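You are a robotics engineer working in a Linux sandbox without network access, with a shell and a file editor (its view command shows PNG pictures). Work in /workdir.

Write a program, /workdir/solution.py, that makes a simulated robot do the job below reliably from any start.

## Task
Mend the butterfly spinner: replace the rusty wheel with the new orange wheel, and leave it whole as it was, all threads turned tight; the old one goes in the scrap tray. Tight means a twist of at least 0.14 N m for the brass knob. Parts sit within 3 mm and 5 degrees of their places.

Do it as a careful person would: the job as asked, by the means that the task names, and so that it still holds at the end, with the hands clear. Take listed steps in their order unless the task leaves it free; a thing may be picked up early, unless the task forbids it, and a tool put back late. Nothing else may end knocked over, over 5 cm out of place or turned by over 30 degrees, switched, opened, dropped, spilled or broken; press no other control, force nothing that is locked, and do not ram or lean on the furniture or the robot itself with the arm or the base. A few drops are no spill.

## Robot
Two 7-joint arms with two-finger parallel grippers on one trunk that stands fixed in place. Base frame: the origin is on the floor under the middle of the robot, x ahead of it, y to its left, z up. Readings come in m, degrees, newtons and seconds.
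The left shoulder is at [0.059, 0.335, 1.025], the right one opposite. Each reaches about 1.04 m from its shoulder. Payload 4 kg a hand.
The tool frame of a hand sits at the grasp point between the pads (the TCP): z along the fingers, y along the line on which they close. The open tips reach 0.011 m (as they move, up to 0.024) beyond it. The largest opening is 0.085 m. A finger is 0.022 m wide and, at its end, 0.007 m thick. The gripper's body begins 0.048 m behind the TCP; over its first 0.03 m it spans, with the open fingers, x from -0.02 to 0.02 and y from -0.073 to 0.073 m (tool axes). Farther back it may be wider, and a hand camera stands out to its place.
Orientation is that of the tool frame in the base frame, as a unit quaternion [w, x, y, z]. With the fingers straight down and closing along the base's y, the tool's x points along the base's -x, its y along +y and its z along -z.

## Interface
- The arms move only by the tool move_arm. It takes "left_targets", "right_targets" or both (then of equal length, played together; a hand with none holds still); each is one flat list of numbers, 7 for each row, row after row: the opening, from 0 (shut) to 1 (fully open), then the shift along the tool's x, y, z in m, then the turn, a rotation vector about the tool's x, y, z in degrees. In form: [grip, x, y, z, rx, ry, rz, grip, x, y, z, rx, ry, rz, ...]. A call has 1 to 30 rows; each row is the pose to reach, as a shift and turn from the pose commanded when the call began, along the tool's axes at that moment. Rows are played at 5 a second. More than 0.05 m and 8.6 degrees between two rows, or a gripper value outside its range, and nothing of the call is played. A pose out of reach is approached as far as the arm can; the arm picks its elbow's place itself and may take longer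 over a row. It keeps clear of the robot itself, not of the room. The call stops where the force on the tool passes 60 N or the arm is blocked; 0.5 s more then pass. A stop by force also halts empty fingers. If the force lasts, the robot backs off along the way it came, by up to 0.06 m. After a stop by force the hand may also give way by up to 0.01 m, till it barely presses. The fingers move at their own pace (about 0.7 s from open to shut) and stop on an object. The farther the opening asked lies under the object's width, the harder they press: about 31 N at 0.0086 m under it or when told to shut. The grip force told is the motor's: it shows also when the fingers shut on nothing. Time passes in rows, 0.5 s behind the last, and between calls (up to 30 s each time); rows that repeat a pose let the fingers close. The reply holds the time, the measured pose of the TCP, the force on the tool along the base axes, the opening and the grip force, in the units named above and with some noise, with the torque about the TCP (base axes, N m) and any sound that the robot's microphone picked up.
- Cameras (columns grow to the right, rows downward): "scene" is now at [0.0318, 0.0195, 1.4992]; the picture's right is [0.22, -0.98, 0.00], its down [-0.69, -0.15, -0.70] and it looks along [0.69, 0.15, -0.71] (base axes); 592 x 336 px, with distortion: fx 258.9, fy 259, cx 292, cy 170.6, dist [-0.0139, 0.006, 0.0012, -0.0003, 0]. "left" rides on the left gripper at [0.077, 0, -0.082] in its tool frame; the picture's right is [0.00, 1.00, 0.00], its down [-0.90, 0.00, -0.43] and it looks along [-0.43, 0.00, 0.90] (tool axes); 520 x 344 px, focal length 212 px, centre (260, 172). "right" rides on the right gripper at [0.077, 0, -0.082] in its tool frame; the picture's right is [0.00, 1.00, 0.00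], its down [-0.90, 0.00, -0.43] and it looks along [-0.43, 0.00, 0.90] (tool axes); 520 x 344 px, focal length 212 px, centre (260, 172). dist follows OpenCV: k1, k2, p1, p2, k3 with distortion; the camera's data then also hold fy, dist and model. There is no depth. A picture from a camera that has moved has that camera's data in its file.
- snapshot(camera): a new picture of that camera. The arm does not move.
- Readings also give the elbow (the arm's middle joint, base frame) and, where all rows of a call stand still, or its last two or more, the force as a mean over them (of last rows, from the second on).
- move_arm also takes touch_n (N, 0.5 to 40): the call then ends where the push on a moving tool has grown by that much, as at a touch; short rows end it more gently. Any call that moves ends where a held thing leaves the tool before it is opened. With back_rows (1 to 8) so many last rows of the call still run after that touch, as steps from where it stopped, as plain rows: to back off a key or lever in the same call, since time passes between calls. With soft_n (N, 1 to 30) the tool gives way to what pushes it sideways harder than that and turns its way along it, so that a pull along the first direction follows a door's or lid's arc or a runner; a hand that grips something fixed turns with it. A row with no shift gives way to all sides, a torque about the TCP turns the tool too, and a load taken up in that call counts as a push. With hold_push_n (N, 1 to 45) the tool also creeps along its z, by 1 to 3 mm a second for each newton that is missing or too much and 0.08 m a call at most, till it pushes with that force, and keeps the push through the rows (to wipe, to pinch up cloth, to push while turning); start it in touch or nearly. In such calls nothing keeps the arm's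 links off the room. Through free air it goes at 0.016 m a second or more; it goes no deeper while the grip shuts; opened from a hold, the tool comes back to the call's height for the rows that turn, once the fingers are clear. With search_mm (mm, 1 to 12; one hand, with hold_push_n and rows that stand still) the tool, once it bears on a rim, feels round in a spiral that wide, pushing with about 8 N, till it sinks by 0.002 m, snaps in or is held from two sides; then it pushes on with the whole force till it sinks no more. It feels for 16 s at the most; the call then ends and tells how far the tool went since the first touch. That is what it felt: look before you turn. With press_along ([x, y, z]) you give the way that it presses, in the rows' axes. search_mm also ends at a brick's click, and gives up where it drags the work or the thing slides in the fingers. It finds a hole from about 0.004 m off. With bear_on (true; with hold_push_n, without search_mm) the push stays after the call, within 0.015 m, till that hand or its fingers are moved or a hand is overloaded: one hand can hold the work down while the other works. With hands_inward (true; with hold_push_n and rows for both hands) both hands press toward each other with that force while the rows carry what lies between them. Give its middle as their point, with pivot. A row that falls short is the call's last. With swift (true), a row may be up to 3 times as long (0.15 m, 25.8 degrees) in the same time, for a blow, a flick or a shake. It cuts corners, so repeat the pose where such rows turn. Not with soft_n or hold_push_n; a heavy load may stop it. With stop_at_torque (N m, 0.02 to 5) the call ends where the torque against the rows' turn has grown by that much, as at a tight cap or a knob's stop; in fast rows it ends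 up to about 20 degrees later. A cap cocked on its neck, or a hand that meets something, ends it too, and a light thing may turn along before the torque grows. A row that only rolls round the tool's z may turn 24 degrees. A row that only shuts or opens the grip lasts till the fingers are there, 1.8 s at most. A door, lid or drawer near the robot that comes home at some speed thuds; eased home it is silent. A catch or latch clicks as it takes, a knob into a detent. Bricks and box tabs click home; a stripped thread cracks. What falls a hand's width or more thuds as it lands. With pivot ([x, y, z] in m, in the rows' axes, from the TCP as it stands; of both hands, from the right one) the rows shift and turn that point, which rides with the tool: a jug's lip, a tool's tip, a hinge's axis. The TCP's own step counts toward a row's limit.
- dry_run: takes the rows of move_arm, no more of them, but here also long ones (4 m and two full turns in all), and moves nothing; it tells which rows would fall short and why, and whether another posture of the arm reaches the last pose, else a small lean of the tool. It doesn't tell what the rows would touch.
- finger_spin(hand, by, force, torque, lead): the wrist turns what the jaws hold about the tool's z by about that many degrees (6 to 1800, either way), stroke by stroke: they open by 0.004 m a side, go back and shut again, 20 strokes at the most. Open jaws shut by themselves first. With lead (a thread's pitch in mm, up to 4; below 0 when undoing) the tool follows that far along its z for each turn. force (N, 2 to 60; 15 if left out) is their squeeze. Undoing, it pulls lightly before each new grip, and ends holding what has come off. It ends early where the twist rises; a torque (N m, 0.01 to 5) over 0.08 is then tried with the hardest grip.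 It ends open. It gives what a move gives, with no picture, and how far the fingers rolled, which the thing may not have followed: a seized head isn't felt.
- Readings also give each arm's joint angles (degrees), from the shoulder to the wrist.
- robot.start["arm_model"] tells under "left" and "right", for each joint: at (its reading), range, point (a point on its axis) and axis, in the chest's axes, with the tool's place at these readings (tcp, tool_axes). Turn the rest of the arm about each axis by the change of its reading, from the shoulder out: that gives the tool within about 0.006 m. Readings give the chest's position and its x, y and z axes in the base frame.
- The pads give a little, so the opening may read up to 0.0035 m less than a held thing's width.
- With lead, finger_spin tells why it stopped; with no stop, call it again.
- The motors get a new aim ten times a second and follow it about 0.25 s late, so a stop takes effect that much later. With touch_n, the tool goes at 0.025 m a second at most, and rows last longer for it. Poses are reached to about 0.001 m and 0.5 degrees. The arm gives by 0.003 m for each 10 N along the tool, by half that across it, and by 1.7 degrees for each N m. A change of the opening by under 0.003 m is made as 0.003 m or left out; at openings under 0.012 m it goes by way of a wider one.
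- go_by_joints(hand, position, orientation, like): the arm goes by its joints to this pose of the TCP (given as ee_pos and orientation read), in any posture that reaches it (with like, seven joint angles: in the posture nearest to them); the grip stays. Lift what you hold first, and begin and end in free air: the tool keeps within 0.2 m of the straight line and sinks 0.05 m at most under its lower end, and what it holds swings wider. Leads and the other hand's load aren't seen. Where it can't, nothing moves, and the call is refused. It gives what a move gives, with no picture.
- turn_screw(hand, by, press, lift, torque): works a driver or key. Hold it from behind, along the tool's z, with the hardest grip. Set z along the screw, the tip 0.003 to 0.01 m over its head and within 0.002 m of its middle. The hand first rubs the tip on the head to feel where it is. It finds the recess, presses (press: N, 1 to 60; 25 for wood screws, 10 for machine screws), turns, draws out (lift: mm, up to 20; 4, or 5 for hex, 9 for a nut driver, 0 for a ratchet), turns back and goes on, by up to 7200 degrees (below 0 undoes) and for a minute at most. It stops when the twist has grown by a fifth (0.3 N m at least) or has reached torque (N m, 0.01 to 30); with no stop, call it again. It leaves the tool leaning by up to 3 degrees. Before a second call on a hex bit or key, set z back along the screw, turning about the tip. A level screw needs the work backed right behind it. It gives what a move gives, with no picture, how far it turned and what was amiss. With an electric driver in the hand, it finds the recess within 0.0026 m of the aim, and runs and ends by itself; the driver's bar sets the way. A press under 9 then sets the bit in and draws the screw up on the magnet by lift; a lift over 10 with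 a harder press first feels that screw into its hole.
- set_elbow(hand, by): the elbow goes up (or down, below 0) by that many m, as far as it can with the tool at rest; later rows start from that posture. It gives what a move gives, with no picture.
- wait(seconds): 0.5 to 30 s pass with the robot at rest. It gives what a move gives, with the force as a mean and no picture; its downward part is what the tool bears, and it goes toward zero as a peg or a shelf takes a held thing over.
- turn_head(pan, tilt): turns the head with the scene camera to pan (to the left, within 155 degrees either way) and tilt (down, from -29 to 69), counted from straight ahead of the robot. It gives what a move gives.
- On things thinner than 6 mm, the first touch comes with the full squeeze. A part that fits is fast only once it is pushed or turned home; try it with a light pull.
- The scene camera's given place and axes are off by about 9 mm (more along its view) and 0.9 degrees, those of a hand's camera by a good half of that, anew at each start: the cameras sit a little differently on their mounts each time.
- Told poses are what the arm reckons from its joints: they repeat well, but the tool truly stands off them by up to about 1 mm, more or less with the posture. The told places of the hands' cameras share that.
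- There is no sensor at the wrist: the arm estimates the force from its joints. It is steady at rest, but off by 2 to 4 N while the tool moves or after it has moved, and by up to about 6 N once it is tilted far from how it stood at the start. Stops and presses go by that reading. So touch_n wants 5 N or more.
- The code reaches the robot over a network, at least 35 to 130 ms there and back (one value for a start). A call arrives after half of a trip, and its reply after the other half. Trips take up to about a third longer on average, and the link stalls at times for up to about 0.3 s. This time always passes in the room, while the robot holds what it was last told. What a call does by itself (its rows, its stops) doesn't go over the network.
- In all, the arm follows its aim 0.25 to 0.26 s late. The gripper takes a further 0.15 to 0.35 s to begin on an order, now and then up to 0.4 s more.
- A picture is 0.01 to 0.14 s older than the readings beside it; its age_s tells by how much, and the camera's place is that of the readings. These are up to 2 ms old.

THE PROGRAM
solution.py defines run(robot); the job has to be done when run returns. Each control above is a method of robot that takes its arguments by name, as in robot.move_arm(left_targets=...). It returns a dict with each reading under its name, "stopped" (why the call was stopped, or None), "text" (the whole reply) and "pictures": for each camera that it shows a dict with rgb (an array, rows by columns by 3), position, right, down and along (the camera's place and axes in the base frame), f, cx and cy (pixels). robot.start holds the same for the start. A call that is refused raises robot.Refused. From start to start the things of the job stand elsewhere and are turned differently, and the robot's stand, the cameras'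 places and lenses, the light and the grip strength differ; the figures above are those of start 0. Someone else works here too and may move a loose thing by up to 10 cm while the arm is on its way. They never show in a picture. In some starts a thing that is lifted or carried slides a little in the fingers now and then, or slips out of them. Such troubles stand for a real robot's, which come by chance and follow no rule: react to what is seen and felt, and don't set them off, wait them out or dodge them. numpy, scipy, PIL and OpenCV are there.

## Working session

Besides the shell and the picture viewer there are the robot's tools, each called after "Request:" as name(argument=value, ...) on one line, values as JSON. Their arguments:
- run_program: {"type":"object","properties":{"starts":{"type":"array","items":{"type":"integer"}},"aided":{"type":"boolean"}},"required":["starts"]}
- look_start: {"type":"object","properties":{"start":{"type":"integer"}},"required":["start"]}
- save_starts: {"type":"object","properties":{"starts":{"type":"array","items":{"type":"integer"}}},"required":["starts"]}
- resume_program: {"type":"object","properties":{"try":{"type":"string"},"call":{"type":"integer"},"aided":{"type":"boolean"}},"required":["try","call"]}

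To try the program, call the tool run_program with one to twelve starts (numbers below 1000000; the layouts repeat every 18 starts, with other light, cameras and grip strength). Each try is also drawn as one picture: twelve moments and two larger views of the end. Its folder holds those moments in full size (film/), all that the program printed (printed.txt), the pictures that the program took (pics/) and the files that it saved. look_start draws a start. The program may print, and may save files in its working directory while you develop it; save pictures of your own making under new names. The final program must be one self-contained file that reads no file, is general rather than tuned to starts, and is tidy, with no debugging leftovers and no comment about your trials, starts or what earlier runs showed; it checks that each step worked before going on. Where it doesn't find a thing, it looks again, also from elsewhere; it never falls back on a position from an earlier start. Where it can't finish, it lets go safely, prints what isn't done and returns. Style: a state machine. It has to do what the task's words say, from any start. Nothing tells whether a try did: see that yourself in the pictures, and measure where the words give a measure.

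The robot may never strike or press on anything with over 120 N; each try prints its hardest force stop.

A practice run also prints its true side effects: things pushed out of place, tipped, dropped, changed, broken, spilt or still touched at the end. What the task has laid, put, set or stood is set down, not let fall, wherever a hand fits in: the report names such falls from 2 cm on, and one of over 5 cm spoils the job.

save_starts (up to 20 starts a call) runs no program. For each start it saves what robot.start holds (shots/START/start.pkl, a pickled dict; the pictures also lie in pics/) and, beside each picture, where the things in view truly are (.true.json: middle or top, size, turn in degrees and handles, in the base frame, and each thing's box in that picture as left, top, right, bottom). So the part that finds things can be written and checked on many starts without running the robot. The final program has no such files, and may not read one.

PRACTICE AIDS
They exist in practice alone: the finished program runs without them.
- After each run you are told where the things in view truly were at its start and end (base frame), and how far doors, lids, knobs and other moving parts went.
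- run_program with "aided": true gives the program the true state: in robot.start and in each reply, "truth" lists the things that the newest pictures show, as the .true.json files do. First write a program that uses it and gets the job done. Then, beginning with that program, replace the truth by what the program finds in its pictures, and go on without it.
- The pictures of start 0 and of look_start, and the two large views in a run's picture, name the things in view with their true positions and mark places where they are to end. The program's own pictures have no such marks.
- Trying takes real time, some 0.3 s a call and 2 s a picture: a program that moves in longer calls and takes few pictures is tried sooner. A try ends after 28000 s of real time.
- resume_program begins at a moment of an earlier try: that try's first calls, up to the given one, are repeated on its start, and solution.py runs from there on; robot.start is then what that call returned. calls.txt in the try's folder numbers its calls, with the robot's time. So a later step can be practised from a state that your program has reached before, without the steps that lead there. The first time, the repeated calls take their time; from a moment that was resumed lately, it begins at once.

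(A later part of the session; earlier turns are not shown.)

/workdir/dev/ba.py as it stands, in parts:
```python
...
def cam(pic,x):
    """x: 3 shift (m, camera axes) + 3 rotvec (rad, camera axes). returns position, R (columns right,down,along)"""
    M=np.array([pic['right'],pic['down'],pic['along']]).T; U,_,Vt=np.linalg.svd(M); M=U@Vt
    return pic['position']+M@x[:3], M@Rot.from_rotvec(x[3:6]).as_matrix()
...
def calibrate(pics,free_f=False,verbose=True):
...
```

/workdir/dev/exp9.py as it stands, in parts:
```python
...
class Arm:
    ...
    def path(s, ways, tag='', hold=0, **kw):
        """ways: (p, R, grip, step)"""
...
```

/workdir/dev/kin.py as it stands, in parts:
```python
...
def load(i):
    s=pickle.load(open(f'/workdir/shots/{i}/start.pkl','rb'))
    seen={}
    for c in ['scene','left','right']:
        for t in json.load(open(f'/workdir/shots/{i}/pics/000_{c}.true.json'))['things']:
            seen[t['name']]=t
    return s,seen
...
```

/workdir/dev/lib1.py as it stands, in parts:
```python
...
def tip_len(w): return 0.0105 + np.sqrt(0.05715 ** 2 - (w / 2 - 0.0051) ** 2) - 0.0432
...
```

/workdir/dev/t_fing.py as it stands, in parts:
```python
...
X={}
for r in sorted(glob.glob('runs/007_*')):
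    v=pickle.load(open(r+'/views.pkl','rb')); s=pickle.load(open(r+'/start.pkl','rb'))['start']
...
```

View /workdir/tmp/a.png

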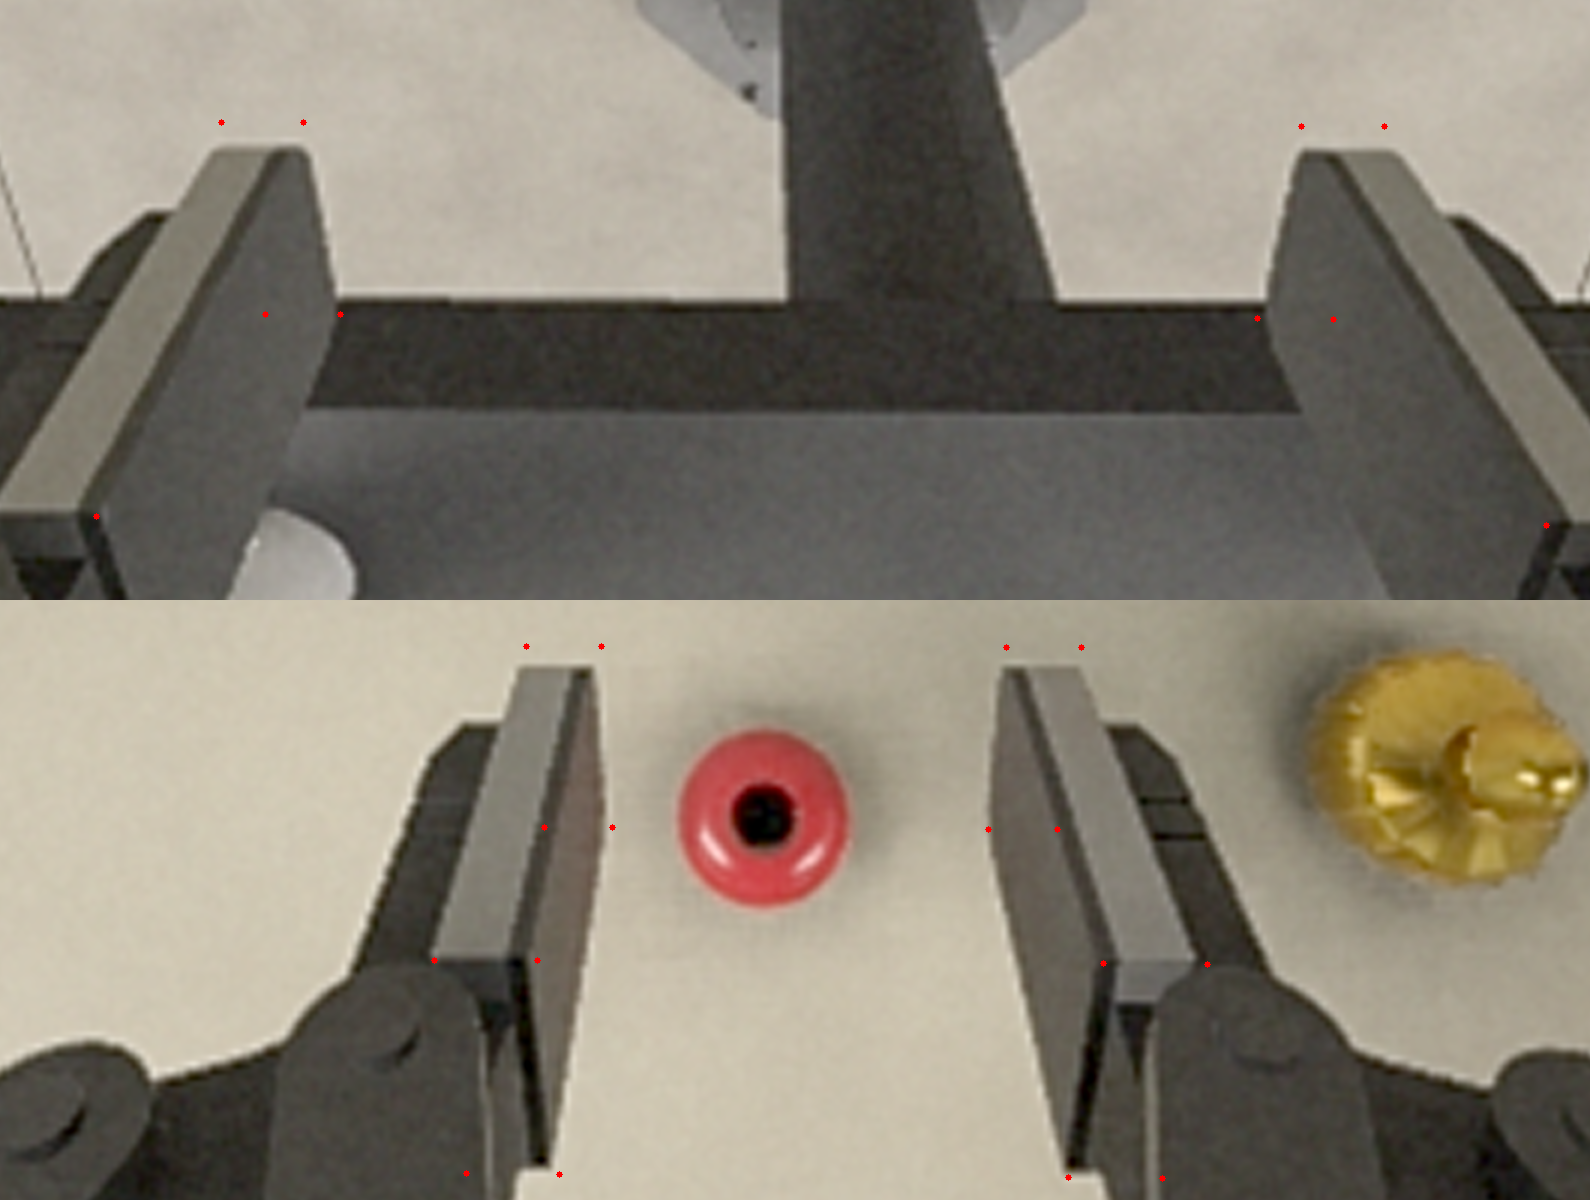

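```bash
cd /workdir; cat > dev/t_col.py <<'E'
import sys; sys.path.insert(0,'/workdir/dev')
from ba import *
import glob
ims=[]
for r,tags in [(f'009_start{s}',['red_above','red_grip','red_over','blue_above','blue_lift','knob_again','red_hover']) for s in (43,47,48,50)]+[('006_start0',None)]:
    v=pickle.load(open(f'runs/{r}/views.pkl','rb'))
    if tags is None: print([d['tag'] for d in v]); tags=['green_above','green_over','blue_over','rusty_above','rusty_over','bare','blue_parked']
    row=[]
    for t in tags:
        d=[d for d in v if d['tag']==t]
        im=d[0]['pic']['rgb'][178:278,215:315,::-1] if d else np.zeros((100,100,3),np.uint8)
        row.append(cv2.resize(im,None,fx=2.28,fy=2.28,interpolation=cv2.INTER_CUBIC))
    ims.append(np.hstack(row))
cv2.imwrite('tmp/a.png',np.vstack(ims))
E
python3 dev/t_col.py
```

```text
['free', 'knob_held', 'r_knob_held', 'knob_held', 'knob_down', 'knob_parked', 'red_above', 'red_down', 'red_grip', 'r_red_grip', 'red_lift', 'red_over', 'red_parked', 'blue_above', 'blue_down', 'blue_grip', 'r_blue_grip', 'blue_lift', 'blue_over', 'blue_parked', 'green_above', 'green_down', 'green_grip', 'r_green_grip', 'green_lift', 'green_over', 'green_parked', 'rusty_above', 'rusty_down', 'rusty_grip', 'rusty_lift', 'rusty_over', 'rusty_parked', 'bare', 'r_bare', 'bare2']
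```

View /workdir/tmp/a.png

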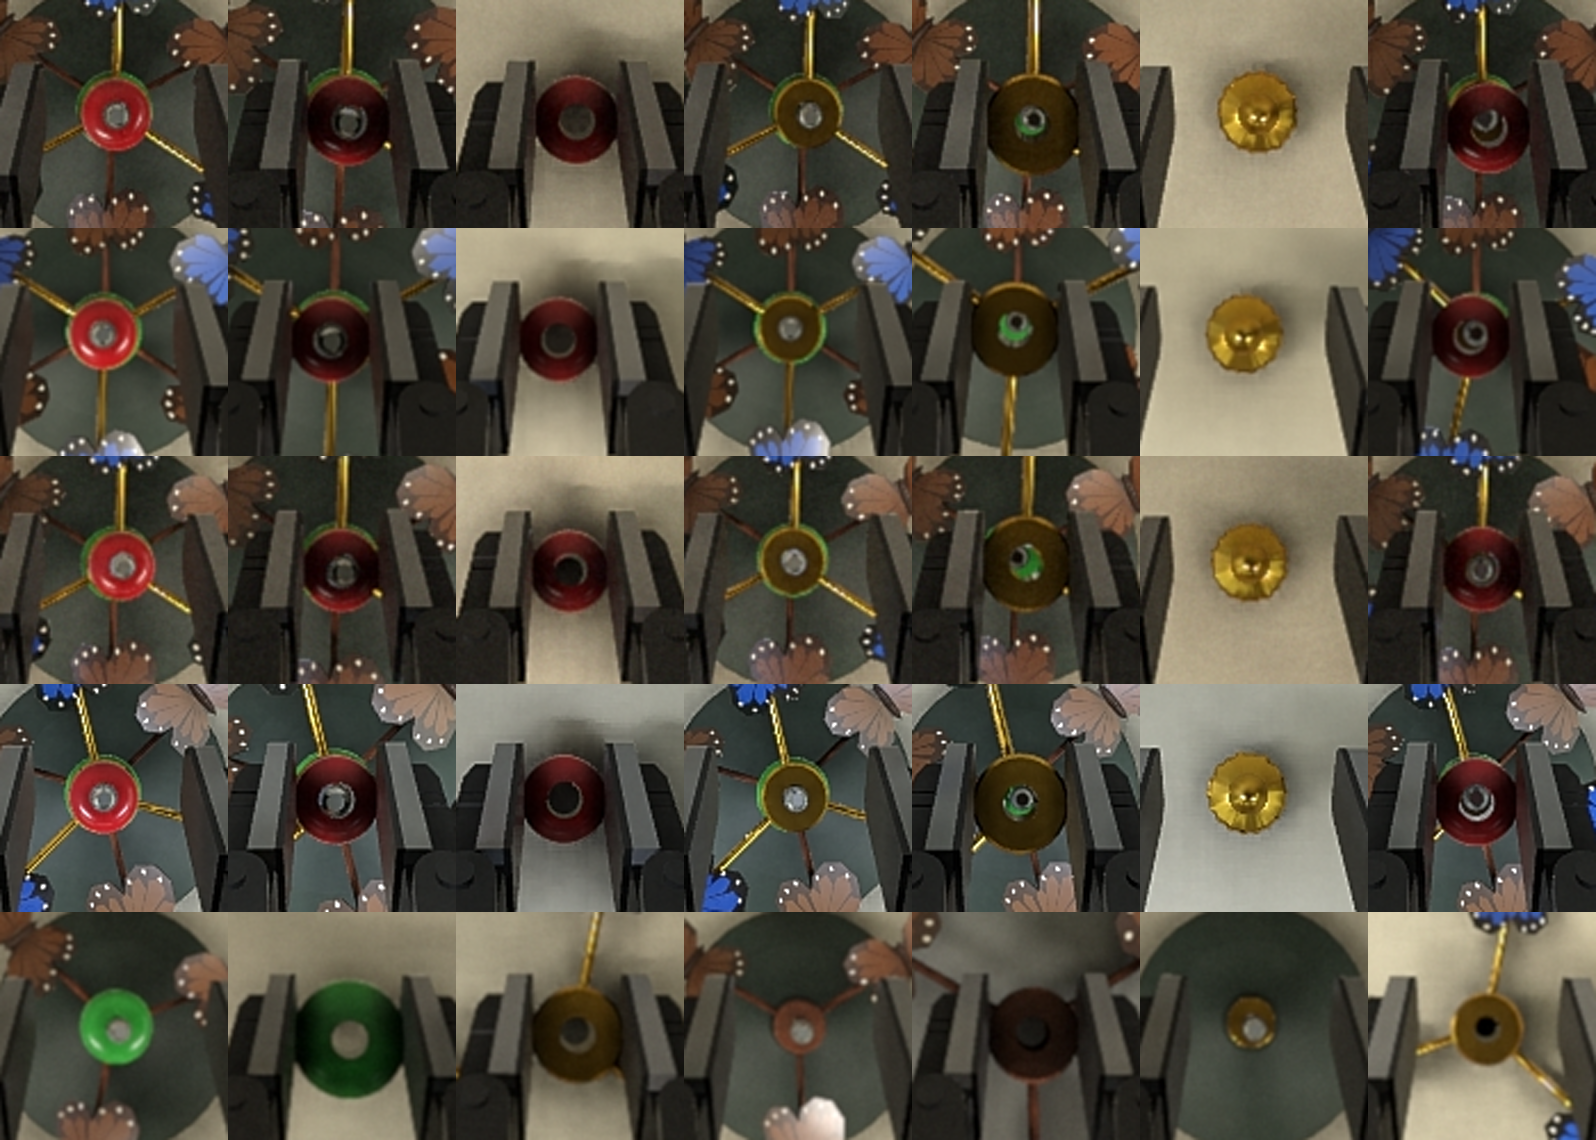

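```bash
cd /workdir; cat > dev/vis.py <<'E'
import cv2
import numpy as np
from scipy.optimize import least_squares
from scipy.spatial.transform import Rotation

UP = np.array([0.0, 0.0, 1.0])

TINTS = {
    'red': lambda r, g, b: r - 2 * g + b,
    'green': lambda r, g, b: g - np.maximum(r, b),
    'blue': lambda r, g, b: b - np.maximum(r, g),
    'brass': lambda r, g, b: np.minimum(r, g) - b - np.abs(r - g),
    'warm': lambda r, g, b: r - g,
    'dark': lambda r, g, b: 2 - np.minimum(np.minimum(r, g), b),
}


def unit(angle):
    angle = np.radians(angle)
    return np.stack([np.cos(angle), np.sin(angle)], -1)


def at(xy, z):
    xy = np.asarray(xy, float)[..., :2]
    return np.concatenate([xy, np.full(xy.shape[:-1] + (1,), z)], -1)


def table_colour(rgb):
    """The commonest bright colour in the upper part of a picture."""
    pixels = cv2.blur(rgb[:rgb.shape[0] * 3 // 5].astype(np.float32), (5, 5))[::3, ::3].reshape(-1, 3) + 1
    pixels = pixels[pixels.sum(1) > 0.7 * np.percentile(pixels.sum(1), 75)]
    chroma = np.log(pixels[:, [0, 2]] / pixels[:, [1]])
    counts, xs, ys = np.histogram2d(*chroma.T, bins=100, range=[[-0.75, 0.75]] * 2)
    i, j = np.unravel_index(cv2.GaussianBlur(counts, (0, 0), 1).argmax(), counts.shape)
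    return np.median(pixels[np.abs(chroma - [xs[i], ys[j]] - 0.0075).max(1) < 0.03], 0)


class View:
    def __init__(self, picture, mount=np.zeros(6), white=None):
        self.picture = picture
        self.white = table_colour(picture['rgb']) if white is None else white
        self.rgb = picture['rgb'].astype(np.float32) / np.float32(self.white)
        self.remount(mount)

    def remount(self, mount):
        told = Rotation.from_matrix(np.array([self.picture[k] for k in ('right', 'down', 'along')]).T)
        self.position = self.picture['position'] + told.apply(mount[:3])
        self.axes = (told * Rotation.from_rotvec(mount[3:])).as_matrix()

    def project(self, points):
        p = self.picture
        local = (points - self.position) @ self.axes
        x, y = (local[..., k] / np.maximum(local[..., 2], 1e-3) for k in (0, 1))
        k1, k2, p1, p2, k3 = p.get('dist', np.zeros(5))
        rr = np.minimum(x * x + y * y, 4)
        gain = 1 + rr * (k1 + rr * (k2 + rr * k3))
        u = x * gain + 2 * p1 * x * y + p2 * (rr + 2 * x * x)
        v = y * gain + 2 * p2 * x * y + p1 * (rr + 2 * y * y)
        return np.stack([p['cx'] - 0.5 + p['f'] * u, p['cy'] - 0.5 + p.get('fy', p['f']) * v], -1)

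    def tint(self, name):
        return np.maximum(TINTS[name](*np.moveaxis(self.rgb, -1, 0)), 0)

    @staticmethod
    def sample(image, pixels, outside=0.0):
        return cv2.remap(image, pixels.astype(np.float32), None, cv2.INTER_LINEAR,
                         borderMode=cv2.BORDER_CONSTANT, borderValue=(outside,) * 4)

    def plan(self, image, centre, z, half, step, outside=0.0):
        """The image laid on a level plane; returns it and the place of each cell."""
        line = np.arange(-round(half / step), round(half / step) + 1) * step
        cells = np.stack(np.meshgrid(centre[0] + line, centre[1] + line, indexing='ij'), -1)
        return self.sample(image, self.project(at(cells, z)), outside), cells

    def edges(self, image, pixels, normals, reach):
        """Where the image falls most steeply along each normal, in pixels, and how steeply."""
        offsets = np.arange(-reach - 0.75, reach + 0.8, 0.25)
        profile = self.sample(image, pixels[:, None] + offsets[:, None] * normals[:, None])
        fall = cv2.GaussianBlur(profile[:, :-6] - profile[:, 6:], (0, 0), 1.5, sigmaY=0.01)
        best = fall.argmax(1)
        inner = np.clip(best, 1, fall.shape[1] - 2)
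        a, b, c = (fall[np.arange(len(fall)), inner + k] for k in (-1, 0, 1))
        shift = offsets[inner + 3] + 0.25 * np.clip((c - a) / (2 * (2 * b - a - c) + 1e-9), -1, 1)
        return shift, np.where(best == inner, np.maximum(b, 0), 0)

    def circle(self, tint, guess, z, radius, reach, free=False):
        """Fits a level round outline near guess; returns its middle, radius, the share of it seen and its pixels."""
        image = self.tint(tint)
        pixel = np.linalg.norm(at(guess, z) - self.position) / self.picture['f']
        step, band = 0.7 * pixel, 2.1 * pixel
        around = unit(np.arange(0, 360, 4))
        cells = self.plan(image, guess, z, reach, step)[1].reshape(-1, 2)
        flat, grid = self.plan(image, guess, z, reach + radius + 2 * band, step)
        n = int(round(np.sqrt(len(cells))))
        score = np.zeros((n, n), np.float32)
        margin = (len(flat) - n) // 2
        for way in around:
            (i, j), (k, l) = (np.rint(way * (radius + s * band / 2) / step).astype(int) + margin for s in (-1, 1))
            score += np.sqrt(np.maximum(flat[i:i + n, j:j + n] - flat[k:k + n, l:l + n], 0))
        fit = np.r_[cells[score.argmax()], radius]
        for span in (2.5, 1.5):
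            rim = self.project(at(fit[:2] + fit[2] * around, z))
            out = (self.project(at(fit[:2] + (fit[2] + pixel) * around, z)) - rim)
            shift, strength = self.edges(image, rim, out, span)
            weight = np.minimum(strength / (np.percentile(strength, 80) + 1e-6), 1) * (strength > 0.03)
            design = np.c_[around, np.ones(len(around)) * free]
            change = np.zeros(3)
            for scale in (2, 1, 0.5, 0.35, 0.35):
                w = weight ** 2 / (1 + ((shift - design @ change) / scale) ** 2) ** 2
                change = np.linalg.solve(design.T @ (design * w[:, None]) + 1e-3 * np.eye(3), design.T @ (w * shift))
            fit += change * pixel
        good = (np.abs(shift - design @ change) < 0.7) & (weight > 0.25)
        return fit[:2], fit[2], good.mean(), (rim + shift[:, None] * out)[good]
E
cat > dev/t_cal.py <<'E'
import sys; sys.path.insert(0,'/workdir/dev')
import ba,pickle,numpy as np
from vis import *
X={'006_start0':np.load('tmp/x0.npy')}
for s in (43,47,48,50):
    r=f'009_start{s}'; v=pickle.load(open(f'runs/{r}/views.pkl','rb'))
    sel=[d['pic'] for d in v if d['tag'] in ('over','knob_tilt','knob_vert','turn0','knob_held','knob_over','knob_parked','red_above','red_over','red_parked','blue_above','red_again','knob_again','knob_hover','end','knob_short','blue_back')]
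    X[r]=ba.calibrate(sel)
pickle.dump(X,open('tmp/X9.pkl','wb'))
for r,x in X.items():
    v=pickle.load(open(f'runs/{r}/views.pkl','rb')); print(r)
    for d in v:
        if d['tag'] in ('knob_tilt','red_above','red_lift','blue_above','blue_grip','blue_lift','red_hover','red_back','green_above','green_lift','rusty_above','bare'):
            V=View(d['pic'],x); c=np.array(d['truth']['cast iron spinner foot']['centre'][:2])
            a,rad,q,_=V.circle('dark',c+0.003,0.757,0.07,0.01,True); a2,_,q2,_=V.circle('dark',c+0.003,0.757,0.07,0.01)
            print(f"  {d['tag']:12s}",np.round(V.white),'camz',V.position[2].round(3),np.round((a-c)*1e3,2),round(rad*1e3,2),round(q,2),'fixed',np.round((a2-c)*1e3,2),round(q2,2))
E
python3 dev/t_cal.py
```

```text
54 2531 med 0.192 mm [-3.67 -3.53  3.26] deg [-0.387 -0.492 -0.096] [] sd [0.12 0.17 0.19 0.68 0.44 0.43]
63 2541 med 0.387 mm [ 1.17 -3.17 -2.11] deg [-0.553 -0.51   0.01 ] [] sd [0.08 0.18 0.19 0.61 0.26 0.83]
60 2392 med 0.321 mm [-4.23 -1.34 -2.62] deg [ 0.286  0.412 -0.359] [] sd [0.12 0.16 0.28 0.48 0.44 1.02]
77 2831 med 0.454 mm [-1.68 -3.19  2.17] deg [-0.144  0.28  -0.163] [] sd [0.1  0.2  0.18 0.7  0.35 0.44]
006_start0
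  red_above    [157. 148. 121.] camz 1.039 [ 0.38 -0.52] 68.87 0.37 fixed [-0.93 -0.36] 0.24
  red_lift     [162. 152. 124.] camz 1.04 [ 0.81 -0.47] 69.0 0.37 fixed [-0.29 -0.65] 0.3
  blue_above   [166. 155. 127.] camz 1.047 [ 0.68 -0.18] 68.96 0.37 fixed [-0.55 -0.15] 0.26
  blue_grip    [159. 149. 123.] camz 0.986 [ 0.11 -0.36] 68.88 0.31 fixed [-1.22  0.09] 0.18
  blue_lift    [168. 158. 129.] camz 1.047 [ 0.76 -0.42] 69.0 0.44 fixed [-0.17 -1.18] 0.33
  green_above  [161. 151. 124.] camz 1.041 [ 0.25 -0.55] 69.02 0.52 fixed [0.1  0.98] 0.31
  green_lift   [174. 163. 134.] camz 1.042 [ 0.94 -0.16] 68.98 0.51 fixed [-0.2  -0.87] 0.42
  rusty_above  [164. 154. 126.] camz 1.049 [ 0.06 -0.33] 68.89 0.46 fixed [-1.13 -0.5 ] 0.34
  bare         [145. 136. 111.] camz 1.041 [ 0.37 -0.67] 68.97 0.67 fixed [ 1.18 -2.  ] 0.32
009_start43
  knob_tilt    [166. 155. 127.] camz 1.057 [-0.12  0.55] 69.14 0.42 fixed [-1.2   0.72] 0.3
  red_above    [160. 149. 122.] camz 1.028 [0.19 0.98] 69.03 0.39 fixed [-0.22 -0.63] 0.28
  red_lift     [175. 163. 134.] camz 1.026 [-0.02  0.52] 69.01 0.38 fixed [-1.11  1.  ] 0.28
  blue_above   [158. 147. 121.] camz 1.035 [-0.17  0.59] 69.03 0.37 fixed [0.87 0.08] 0.22
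  blue_grip    [153. 143. 117.] camz 0.981 [-0.33  0.6 ] 68.92 0.36 fixed [-1.49  1.17] 0.19
  blue_lift    [178. 166. 137.] camz 1.034 [-0.24  0.94] 69.0 0.41 fixed [-1.36  1.06] 0.32
  red_hover    [158. 147. 120.] camz 1.027 [-0.35  0.08] 68.94 0.4 fixed [-1.54  0.33] 0.29
  red_back     [160. 149. 123.] camz 1.037 [-0.34  0.59] 69.09 0.32 fixed [-1.28  0.96] 0.24
009_start47
  knob_tilt    [159. 150. 123.] camz 1.063 [ 0.35 -0.37] 68.97 0.38 fixed [0.95 0.96] 0.26
  red_above    [170. 161. 133.] camz 1.031 [ 3.86 -7.96] 69.9 0.23 fixed [ 3.93 -7.98] 0.24
  red_lift     [171. 162. 133.] camz 1.033 [ 0.52 -0.05] 69.07 0.34 fixed [-0.49  0.17] 0.23
  blue_above   [160. 151. 124.] camz 1.043 [0.67 0.26] 68.97 0.3 fixed [-0.49  0.26] 0.21
  blue_grip    [178. 168. 139.] camz 0.988 [0.63 0.12] 68.98 0.36 fixed [-0.65 -0.  ] 0.2
  blue_lift    [170. 161. 132.] camz 1.043 [ 0.57 -0.24] 69.0 0.62 fixed [-0.49 -0.71] 0.39
  red_hover    [160. 151. 124.] camz 1.032 [ 0.46 -0.03] 69.02 0.37 fixed [-1.01 -0.61] 0.3
  red_back     [160. 151. 124.] camz 1.044 [ 0.47 -0.14] 68.93 0.37 fixed [0.96 1.91] 0.24
009_start48
  knob_tilt    [172. 157. 127.] camz 1.062 [ 0.36 -1.89] 68.44 0.38 fixed [ 1.98 -2.41] 0.28
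  red_above    [163. 149. 121.] camz 1.034 [ 0.08 -2.03] 68.48 0.38 fixed [-1.15 -3.01] 0.24
  red_lift     [160. 146. 118.] camz 1.036 [ 0.26 -2.11] 68.53 0.39 fixed [-1.48 -1.85] 0.26
  blue_above   [164. 150. 121.] camz 1.039 [-4.22 12.86] 70.38 0.24 fixed [-4.11 12.59] 0.26
  blue_grip    [167. 153. 125.] camz 0.984 [-0.07 -1.39] 68.33 0.22 fixed [-1.94 -0.45] 0.21
  blue_lift    [159. 146. 118.] camz 1.036 [-0.04 -2.54] 68.53 0.41 fixed [-1.34 -3.56] 0.31
  red_hover    [159. 145. 117.] camz 1.031 [ 0.13 -2.4 ] 68.52 0.36 fixed [-1.39 -1.3 ] 0.26
  red_back     [157. 144. 117.] camz 1.039 [ 0.19 -2.25] 68.45 0.34 fixed [-1.68 -1.81] 0.21
009_start50
  knob_tilt    [188. 188. 174.] camz 1.059 [ 1.04 -0.09] 69.3 0.38 fixed [ 0.22 -0.28] 0.27
  red_above    [174. 175. 161.] camz 1.028 [ 0.82 -0.83] 69.26 0.33 fixed [-0.27 -0.71] 0.26
  red_lift     [175. 175. 162.] camz 1.026 [ 0.89 -0.39] 69.33 0.38 fixed [ 0.19 -0.77] 0.29
  blue_above   [172. 172. 159.] camz 1.037 [ 0.64 -0.18] 69.34 0.32 fixed [-0.14 -0.12] 0.29
  blue_grip    [177. 178. 164.] camz 0.983 [ 0.81 -0.21] 69.21 0.34 fixed [ 0.41 -1.1 ] 0.26
  blue_lift    [175. 175. 162.] camz 1.038 [ 0.86 -0.44] 69.33 0.46 fixed [-0.05 -0.38] 0.39
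  red_hover    [173. 174. 160.] camz 1.028 [ 0.84 -0.21] 69.28 0.4 fixed [ 0.03 -0.52] 0.32
  red_back     [183. 183. 169.] camz 1.053 [ 0.69 -0.26] 69.36 0.37 fixed [ 0.84 -1.23] 0.27
```

```bash
cd /workdir; cat >> dev/vis.py <<'E'

    def hit(self, pixels, z):
        p = self.picture
        lens = np.array([[p['f'], 0, p['cx'] - 0.5], [0, p.get('fy', p['f']), p['cy'] - 0.5], [0, 0, 1]])
        flat = cv2.undistortPoints(np.reshape(pixels, (-1, 1, 2)).astype(float), lens, p.get('dist'))[:, 0]
        rays = at(flat, 1) @ self.axes.T
        return self.position[:2] + rays[:, :2] * (z - self.position[2]) / rays[:, 2:]


TIP = np.array([0.011, 0.0425, 0.008])
THICK = 0.007


def finger_tip(view, place, turn, side, reach):
    """Pixel of the front inner corner of a fully open finger."""
    corner = TIP * [1, side, 1]
    strokes = [(corner + [0, side * 0.0015, 0], corner + [0, side * 0.0055, 0]),
               (corner - [0.002, 0, 0], corner - [0.018, 0, 0]),
               (corner + [0, side * THICK, -0.002], corner + [0, side * THICK, -0.009])]
    pixel = lambda points: view.project(place + points @ turn.T)
    inside = pixel(corner + [0, side * 0.002, -0.01])
    points, normals = [], []
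    for ends in strokes:
        line = pixel(np.linspace(*ends, 10))
        normal = (line[-1] - line[0])[::-1] * [1, -1] / np.linalg.norm(line[-1] - line[0])
        points.append(line)
        normals.append(np.tile(normal * np.sign(normal @ (line[0] - inside)), (10, 1)))
    points, normals = np.vstack(points), np.vstack(normals)
    image = view.tint('dark')
    shifts = np.mgrid[-reach:reach + 1, -reach:reach + 1].reshape(2, -1).T
    moved = shifts[:, None] + points
    fall = view.sample(image, moved - 1.2 * normals) - view.sample(image, moved + 1.2 * normals)
    shift = shifts[np.sqrt(np.maximum(fall, 0)).sum(1).argmax()].astype(float)
    offset, strength = view.edges(image, points + shift, normals, 2)
    seen = strength > 0.05
    fit = least_squares(lambda d: (normals @ d - offset) * seen, np.zeros(2), loss='cauchy', f_scale=0.3)
    return pixel(corner) + shift + fit.x, np.mean(seen & (np.abs(fit.fun) < 0.7)), fit.fun


FOOT_R, FOOT_Z, KNOB_R, KNOB_Z = 0.0695, 0.015, 0.0138, 0.148


def calibrate(view, place, turn, guess, table):
    x = np.r_[np.zeros(6), guess, table]
    for reach in (16, 3):
        view.remount(x[:6])
        tips = [finger_tip(view, place, turn, side, reach) for side in (-1, 1)]
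        knob = view.circle('brass', x[6:8], x[8] + KNOB_Z, KNOB_R, reach * 0.0015, True)
        foot = view.circle('dark', knob[0], x[8] + FOOT_Z, FOOT_R, 0.006, True)
        def residuals(x):
            view.remount(x[:6])
            out = [(view.project(place + turn @ (TIP * [1, side, 1])) - tip[0]) * 3 for side, tip in zip((-1, 1), tips)]
            out.append((np.linalg.norm(view.hit(foot[3], x[8] + FOOT_Z) - x[6:8], axis=1) - FOOT_R) / 0.0014)
            r = np.linalg.norm(view.hit(knob[3], x[8] + KNOB_Z) - x[6:8], axis=1)
            out.append((r - r.mean()) / 0.0008)
            return np.concatenate(out + [x[:3] / 0.02, x[3:6] / 0.03])
        fit = least_squares(residuals, x, x_scale=1e-3); x = fit.x
    view.remount(x[:6])
    return x, tips, knob, foot
E
cat > dev/t_cal2.py <<'E'
import sys; sys.path.insert(0,'/workdir/dev')
import pickle,numpy as np,glob
import vis
from vis import *
from scipy.spatial.transform import Rotation as Rot
ims=[]
for r in sorted(glob.glob('runs/010_*')):
    v=pickle.load(open(f'{r}/views.pkl','rb')); d=[d for d in v if d['tag']=='axis'][0]
    c=np.array(d['truth']['cast iron spinner foot']['centre'][:2])
    V=View(d['pic']); x,tips,knob,foot=calibrate(V,d['p'],d['R'],c+0.008,0.74)
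    print(r,np.round(x[:3]*1e3,1),np.round(np.degrees(x[3:6]),2),'xy',np.round((x[6:8]-c)*1e3,2),'z',round((x[8]-0.74)*1e3,2),[t[1].round(2) for t in tips],'knob',round(knob[1]*1e3,2),knob[2].round(2),'foot',round(foot[1]*1e3,2),foot[2].round(2))
    print('    ',[np.round(t[2].reshape(3,10).mean(1),2) for t in tips])
    S=5; im=cv2.resize(d['pic']['rgb'][:,:,::-1],None,fx=S,fy=S,interpolation=cv2.INTER_CUBIC)
    for p in list(knob[3])+list(foot[3])+[t[0] for t in tips]: cv2.circle(im,tuple(((p+0.5)*S).astype(int)),2,(0,0,255),-1)
    ims.append(im[160*S:280*S,145*S:385*S])
cv2.imwrite('tmp/a.png',np.vstack(ims[:2]))
E
python3 dev/t_cal2.py
```

```text
runs/010_start61 [  0.8  -1.5 -14.9] [ 0.56 -0.2  -0.18] xy [0.32 0.36] z 3.01 [np.float64(0.67), np.float64(0.67)] knob 13.13 0.81 foot 69.45 0.58
     [array([ 0.08, -0.06, -1.43]), array([ 0.06, -0.07, -1.27])]
runs/010_start65 [ 0.1  1.8 -2. ] [ 0.27 -0.44  0.36] xy [ 0.19 -0.42] z 1.26 [np.float64(0.67), np.float64(0.67)] knob 13.17 0.87 foot 69.46 0.51
     [array([ 0.05, -2.03, -0.06]), array([ 0.06, -0.07, -1.89])]
runs/010_start66 [-3.9  0.   3.5] [-0.77  0.14  0.03] xy [-0.03  0.19] z 1.51 [np.float64(0.67), np.float64(0.67)] knob 13.17 0.81 foot 69.46 0.53
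     [array([ 0.06, -0.07, -2.06]), array([ 0.05, -2.66, -0.08])]
runs/010_start68 [-0.6  4.5  0.2] [ 0.17 -0.17  0.36] xy [-0.34  0.75] z 2.15 [np.float64(0.67), np.float64(0.67)] knob 13.14 0.82 foot 69.47 0.52
     [array([ 0.04, -0.03, -2.15]), array([ 0.08, -2.17, -0.05])]
```

View /workdir/tmp/a.png

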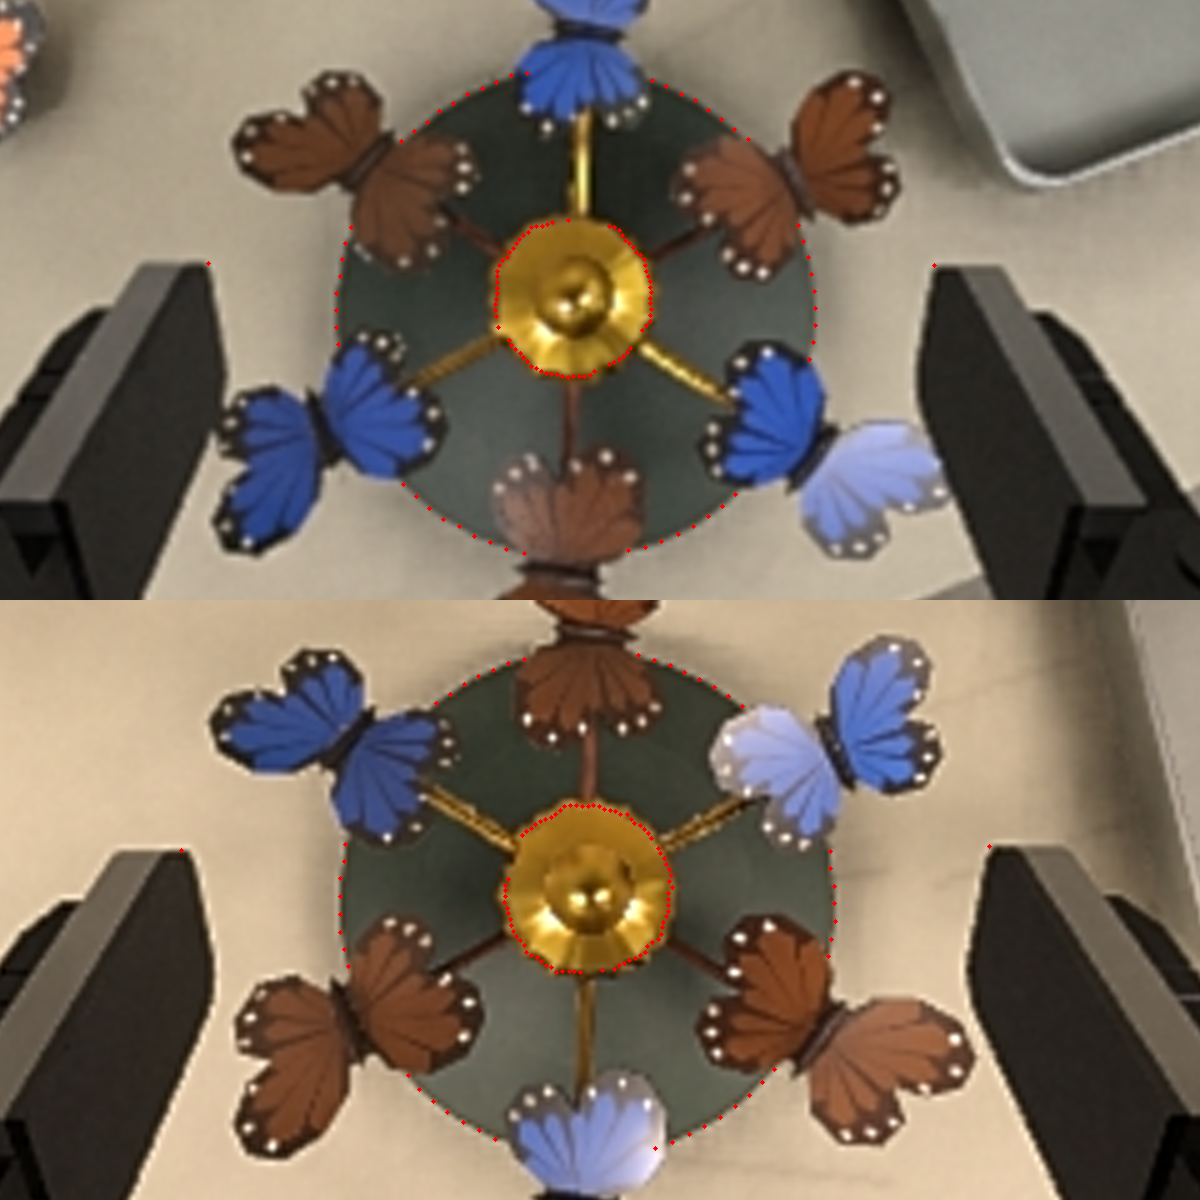

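```bash
cd /workdir; sed -i 's/^THICK = 0.007/THICK = 0.006/' dev/vis.py; python3 dev/t_cal2.py; cat > dev/t_cal3.py <<'E'
import sys; sys.path.insert(0,'/workdir/dev')
import pickle,numpy as np,glob
import vis
from vis import *
from lib1 import tip_len
# finger tips at several openings, camera from the full calibration
for r in ['009_start43','009_start47','009_start48','009_start50','006_start0']:
    v=pickle.load(open(f'runs/{r}/views.pkl','rb'))
    obs=[]
    for d in v:
        if d['tag'] in ('over','knob_parked','red_parked','red_again','knob_again','blue_parked','green_parked','red_over','blue_over'):
            vis.TIP=np.array([0.011,d['w']/2,tip_len(d['w'])-0.0025]); V=View(d['pic'],pickle.load(open('tmp/X9.pkl','rb'))[r])
            t=[finger_tip(V,d['p'],d['R'],s,8) for s in (-1,1)]
            n=[V.project(d['p']+d['R']@(vis.TIP*[1,s,1])) for s in (-1,1)]
            print(r,d['tag'],d['w'],[np.round(a[0]-b,2) for a,b in zip(t,n)],[round(a[1],2) for a in t])
E
python3 dev/t_cal3.py | sed 's/np.float64//g; s/array//g'
```

```text
runs/010_start61 [ -0.   -1.1 -12.5] [ 0.56 -0.2  -0.16] xy [0.72 1.13] z 0.54 [np.float64(0.67), np.float64(0.67)] knob 13.13 0.81 foot 69.45 0.58
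     [array([ 0.05, -0.  , -1.67]), array([ 0.04, -2.96, -0.04])]
runs/010_start65 [-0.4  1.5 -3.6] [ 0.27 -0.44  0.37] xy [0.2  0.11] z 2.92 [np.float64(0.63), np.float64(0.67)] knob 13.17 0.87 foot 69.46 0.51
     [array([0.  , 0.08, 0.  ]), array([0.01, 0.06, 0.  ])]
runs/010_start66 [ 1.4 -0.6 12.3] [-0.77  0.73  2.87] xy [ 1.2  -5.44] z -6.91 [np.float64(0.43), np.float64(0.63)] knob 13.16 0.79 foot 69.47 0.53
     [array([0.32, 0.  , 0.25]), array([-0.01,  0.07,  0.  ])]
runs/010_start68 [-0.   4.3 -1.5] [ 0.18 -0.17  0.35] xy [-0.44  0.12] z 3.79 [np.float64(0.63), np.float64(0.63)] knob 13.14 0.82 foot 69.47 0.51
     [array([0.01, 0.09, 0.  ]), array([0.02, 0.03, 0.  ])]
009_start43 over 0.0851 [([2.08, 0.96]), ([-2.57,  1.02])] [(0.63), (0.63)]
009_start43 knob_parked 0.0424 [([-0.65,  1.72]), ([-1.8 ,  1.68])] [(0.67), (0.67)]
009_start43 red_over 0.0216 [([-0.93,  1.11]), ([-8.62,  7.13])] [(0.63), (0.43)]
009_start43 red_parked 0.0384 [([0.29, 1.07]), ([-0.62,  0.76])] [(0.67), (0.67)]
009_start43 red_again 0.0381 [([-0.69,  0.74]), ([-1.7 ,  0.63])] [(0.67), (0.67)]
009_start43 knob_again 0.0445 [([-1.79,  1.48]), ([-1.89,  1.34])] [(0.63), (0.67)]
009_start47 over 0.0853 [([0.13, 0.2 ]), ([ 2.86, -0.44])] [(0.67), (0.63)]
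009_start47 knob_parked 0.0424 [([1.75, 0.17]), ([0.55, 0.07])] [(0.67), (0.67)]
009_start47 red_over 0.0221 [([ 1.95, -0.31]), ([-8.07, -0.4 ])] [(0.57), (0.67)]
009_start47 red_parked 0.0376 [([ 2.03, -0.21]), ([0.99, 0.09])] [(0.67), (0.67)]
009_start47 red_again 0.0384 [([ 1.41, -0.13]), ([-0.14, -0.11])] [(0.67), (0.67)]
009_start47 knob_again 0.0447 [([ 1.24, -0.22]), ([-0.33, -0.07])] [(0.67), (0.67)]
009_start48 over 0.0853 [([2.06, 0.75]), ([-4.56, -4.17])] [(0.67), (0.63)]
009_start48 knob_parked 0.0425 [([-0.62,  1.24]), ([-1.39,  0.69])] [(0.67), (0.67)]
009_start48 red_over 0.0215 [([0.19, 0.67]), ([-9.52,  0.56])] [(0.77), (0.53)]
009_start48 red_parked 0.0385 [([-0.57,  0.29]), ([-1.64, -0.48])] [(0.63), (0.67)]
009_start48 red_again 0.038 [([0.22, 1.2 ]), ([-1.53,  0.52])] [(0.67), (0.67)]
009_start48 knob_again 0.0445 [([1.45, 0.1 ]), ([-1.63, -0.6 ])] [(0.67), (0.67)]
009_start50 over 0.0851 [([ 3.79, -1.57]), ([ 3.36, -1.11])] [(0.63), (0.63)]
009_start50 knob_parked 0.0423 [([ 1.39, -0.17]), ([ 0.26, -0.23])] [(0.67), (0.67)]
009_start50 red_over 0.0216 [([ 1.28, -0.73]), ([-7.53, -0.78])] [(0.63), (0.53)]
009_start50 red_parked 0.0384 [([ 1.26, -1.17]), ([ 0.16, -0.69])] [(0.67), (0.67)]
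009_start50 red_again 0.038 [([ 0.33, -1.53]), ([ 0.4 , -1.04])] [(0.67), (0.63)]
009_start50 knob_again 0.0439 [([-0.91, -1.15]), ([-0.04, -0.96])] [(0.67), (0.67)]
006_start0 knob_parked 0.0424 [([-0.43,  1.48]), ([2.8 , 1.28])] [(0.67), (0.67)]
006_start0 red_over 0.0208 [([0.67, 1.  ]), ([-7.46,  0.56])] [(0.83), (0.5)]
006_start0 red_parked 0.038 [([1.08, 0.64]), ([0.62, 0.35])] [(0.67), (0.67)]
006_start0 blue_over 0.0237 [([0.69, 1.88]), ([-7.77,  1.69])] [(0.9), (0.5)]
006_start0 blue_parked 0.038 [([1.42, 1.  ]), ([0.58, 1.06])] [(0.67), (0.67)]
006_start0 green_parked 0.0456 [([1.67, 0.97]), ([0.67, 0.93])] [(0.67), (0.67)]
```

```bash
cd /workdir; sed -i 's/^THICK = 0.006/THICK = 0.008/' dev/vis.py; python3 dev/t_cal2.py| sed 's/np.float64//g; s/array//g';  python3 dev/t_cal3.py | sed 's/np.float64//g; s/array//g' | grep -v "_over"
```

```text
runs/010_start61 [  0.9  -1.6 -15.2] [ 0.56 -0.21 -0.19] xy [0.34 0.32] z 3.28 [(0.93), (0.9)] knob 13.13 0.81 foot 69.45 0.58
     [([ 0.02,  0.05, -0.12]), ([-0.04,  0.14, -0.02])]
runs/010_start65 [-0.4  1.6 -3.4] [ 0.27 -0.44  0.39] xy [0.16 0.12] z 2.66 [(0.97), (0.97)] knob 13.17 0.87 foot 69.46 0.51
     [([ 0.08, -0.07, -0.11]), ([ 0.15, -0.12, -0.21])]
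runs/010_start66 [-3.1 -0.2  1.9] [-0.78  0.11 -0.04] xy [-0.27 -0.51] z 3.16 [(0.97), (0.93)] knob 13.12 0.82 foot 69.48 0.51
     [([ 0.14, -0.12, -0.16]), ([ 0.12, -0.11, -0.48])]
runs/010_start68 [ 0.   4.4 -1. ] [ 0.18 -0.17  0.35] xy [-0.48  0.11] z 3.34 [(0.97), (0.93)] knob 13.14 0.83 foot 69.47 0.51
     [([ 0.12, -0.26, -0.24]), ([ 0.13, -0.18, -0.31])]
009_start43 over 0.0851 [([2.16, 1.01]), ([-2.43,  0.94])] [(0.9), (0.9)]
009_start43 knob_parked 0.0424 [([-0.52,  1.8 ]), ([-1.95,  1.76])] [(0.7), (0.67)]
009_start43 red_parked 0.0384 [([0.46, 1.12]), ([-0.75,  0.85])] [(0.67), (0.67)]
009_start43 red_again 0.0381 [([-0.6 ,  0.79]), ([-1.92,  0.7 ])] [(0.7), (0.67)]
009_start43 knob_again 0.0445 [([0.21, 1.56]), ([-1.98,  1.4 ])] [(0.67), (0.7)]
009_start47 over 0.0853 [([3.67, 0.29]), ([-0.91, -0.38])] [(0.93), (0.87)]
009_start47 knob_parked 0.0424 [([3.56, 0.26]), ([0.41, 0.14])] [(0.63), (0.67)]
009_start47 red_parked 0.0376 [([ 2.21, -0.16]), ([0.91, 0.09])] [(0.67), (0.7)]
009_start47 red_again 0.0384 [([ 1.52, -0.06]), ([-0.23, -0.08])] [(0.67), (0.7)]
009_start47 knob_again 0.0447 [([ 1.38, -0.16]), ([-0.52, -0.05])] [(0.67), (0.7)]
009_start48 over 0.0853 [([2.25, 0.85]), ([-5.61, -0.72])] [(0.9), (0.87)]
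009_start48 knob_parked 0.0425 [([0.96, 1.32]), ([-1.53,  0.79])] [(0.7), (0.67)]
009_start48 red_parked 0.0385 [([2.83, 0.35]), ([-1.8 , -0.39])] [(0.63), (0.63)]
009_start48 red_again 0.038 [([0.32, 1.23]), ([-1.76,  0.55])] [(0.7), (0.67)]
009_start48 knob_again 0.0445 [([1.56, 0.13]), ([-1.86, -0.52])] [(0.67), (0.67)]
009_start50 over 0.0851 [([ 3.84, -1.55]), ([-0.86, -1.14])] [(0.9), (0.7)]
009_start50 knob_parked 0.0423 [([ 1.58, -0.14]), ([ 0.04, -0.18])] [(0.7), (0.7)]
009_start50 red_parked 0.0384 [([ 1.36, -1.12]), ([ 0.18, -0.7 ])] [(0.67), (0.67)]
009_start50 red_again 0.038 [([ 2.12, -1.45]), ([ 0.39, -1.03])] [(0.7), (0.67)]
009_start50 knob_again 0.0439 [([ 1.23, -1.09]), ([-0.22, -0.91])] [(0.7), (0.83)]
006_start0 knob_parked 0.0424 [([1.01, 1.59]), ([0.64, 1.34])] [(0.7), (0.7)]
006_start0 red_parked 0.038 [([1.31, 0.72]), ([0.42, 0.48])] [(0.7), (0.67)]
006_start0 blue_parked 0.038 [([1.51, 1.06]), ([0.42, 1.18])] [(0.7), (0.73)]
006_start0 green_parked 0.0456 [([3.72, 1.09]), ([0.46, 1.09])] [(0.63), (0.7)]
```

```bash
cd /workdir; sed -i 's/^TIP = np.array(\[0.011, 0.0425, 0.008\])/TIP = np.array([0.011, 0.0414, 0.008])/; s/0.0695, 0.015, 0.0138, 0.148/0.0695, 0.015, 0.0132, 0.148/' dev/vis.py; python3 dev/t_cal2.py| sed 's/np.float64//g; s/array//g' | grep runs
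cat > dev/t_map.py <<'E'
import sys; sys.path.insert(0,'/workdir/dev')
import pickle,numpy as np,glob
from vis import *
ims=[]
for r in sorted(glob.glob('runs/007_*'))[:8]:
    v=pickle.load(open(f'{r}/views.pkl','rb')); d=v[0]
    V=View(d['pic'])
    flat,cells=V.plan(V.rgb,(0.75,0.2),0.74,0.6,0.003)
    flat=flat[100:310][::-1,::-1]
    b=cv2.GaussianBlur(flat,(0,0),1.5); m=b.mean(2)+0.05
    cool=(b[...,2]-b[...,0])/m; pink=(b[...,0]+b[...,2]-2*b[...,1])/m
    ims.append(np.hstack([np.clip(flat[...,::-1]*170,0,255),np.repeat(np.clip(128+600*cool,0,255)[...,None],3,2)]))
cv2.imwrite('tmp/a.png',np.vstack([np.hstack(ims[k:k+2]) for k in range(0,8,2)]))
E
python3 dev/t_map.py
```

```text
runs/010_start61 [  0.9  -1.1 -12.1] [ 0.56 -0.21 -0.18] xy [0.5  0.29] z 0.18 [(0.9), (0.9)] knob 13.14 0.81 foot 69.48 0.58
runs/010_start65 [-0.4  2.1 -0.7] [ 0.27 -0.43  0.39] xy [0.31 0.1 ] z -0.09 [(0.93), (0.93)] knob 13.17 0.87 foot 69.46 0.51
runs/010_start66 [-3.1  0.3  4.6] [-0.77  0.12 -0.01] xy [-0.18 -0.56] z 0.41 [(0.93), (0.93)] knob 13.13 0.79 foot 69.48 0.51
runs/010_start68 [0.  4.7 1.5] [ 0.17 -0.17  0.35] xy [-0.26  0.11] z 0.79 [(0.93), (0.9)] knob 13.14 0.83 foot 69.47 0.52[ WARN:0@0.379] global loadsave.cpp:1063 imwrite_ Unsupported depth image for selected encoder is fallbacked to CV_8U.
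```

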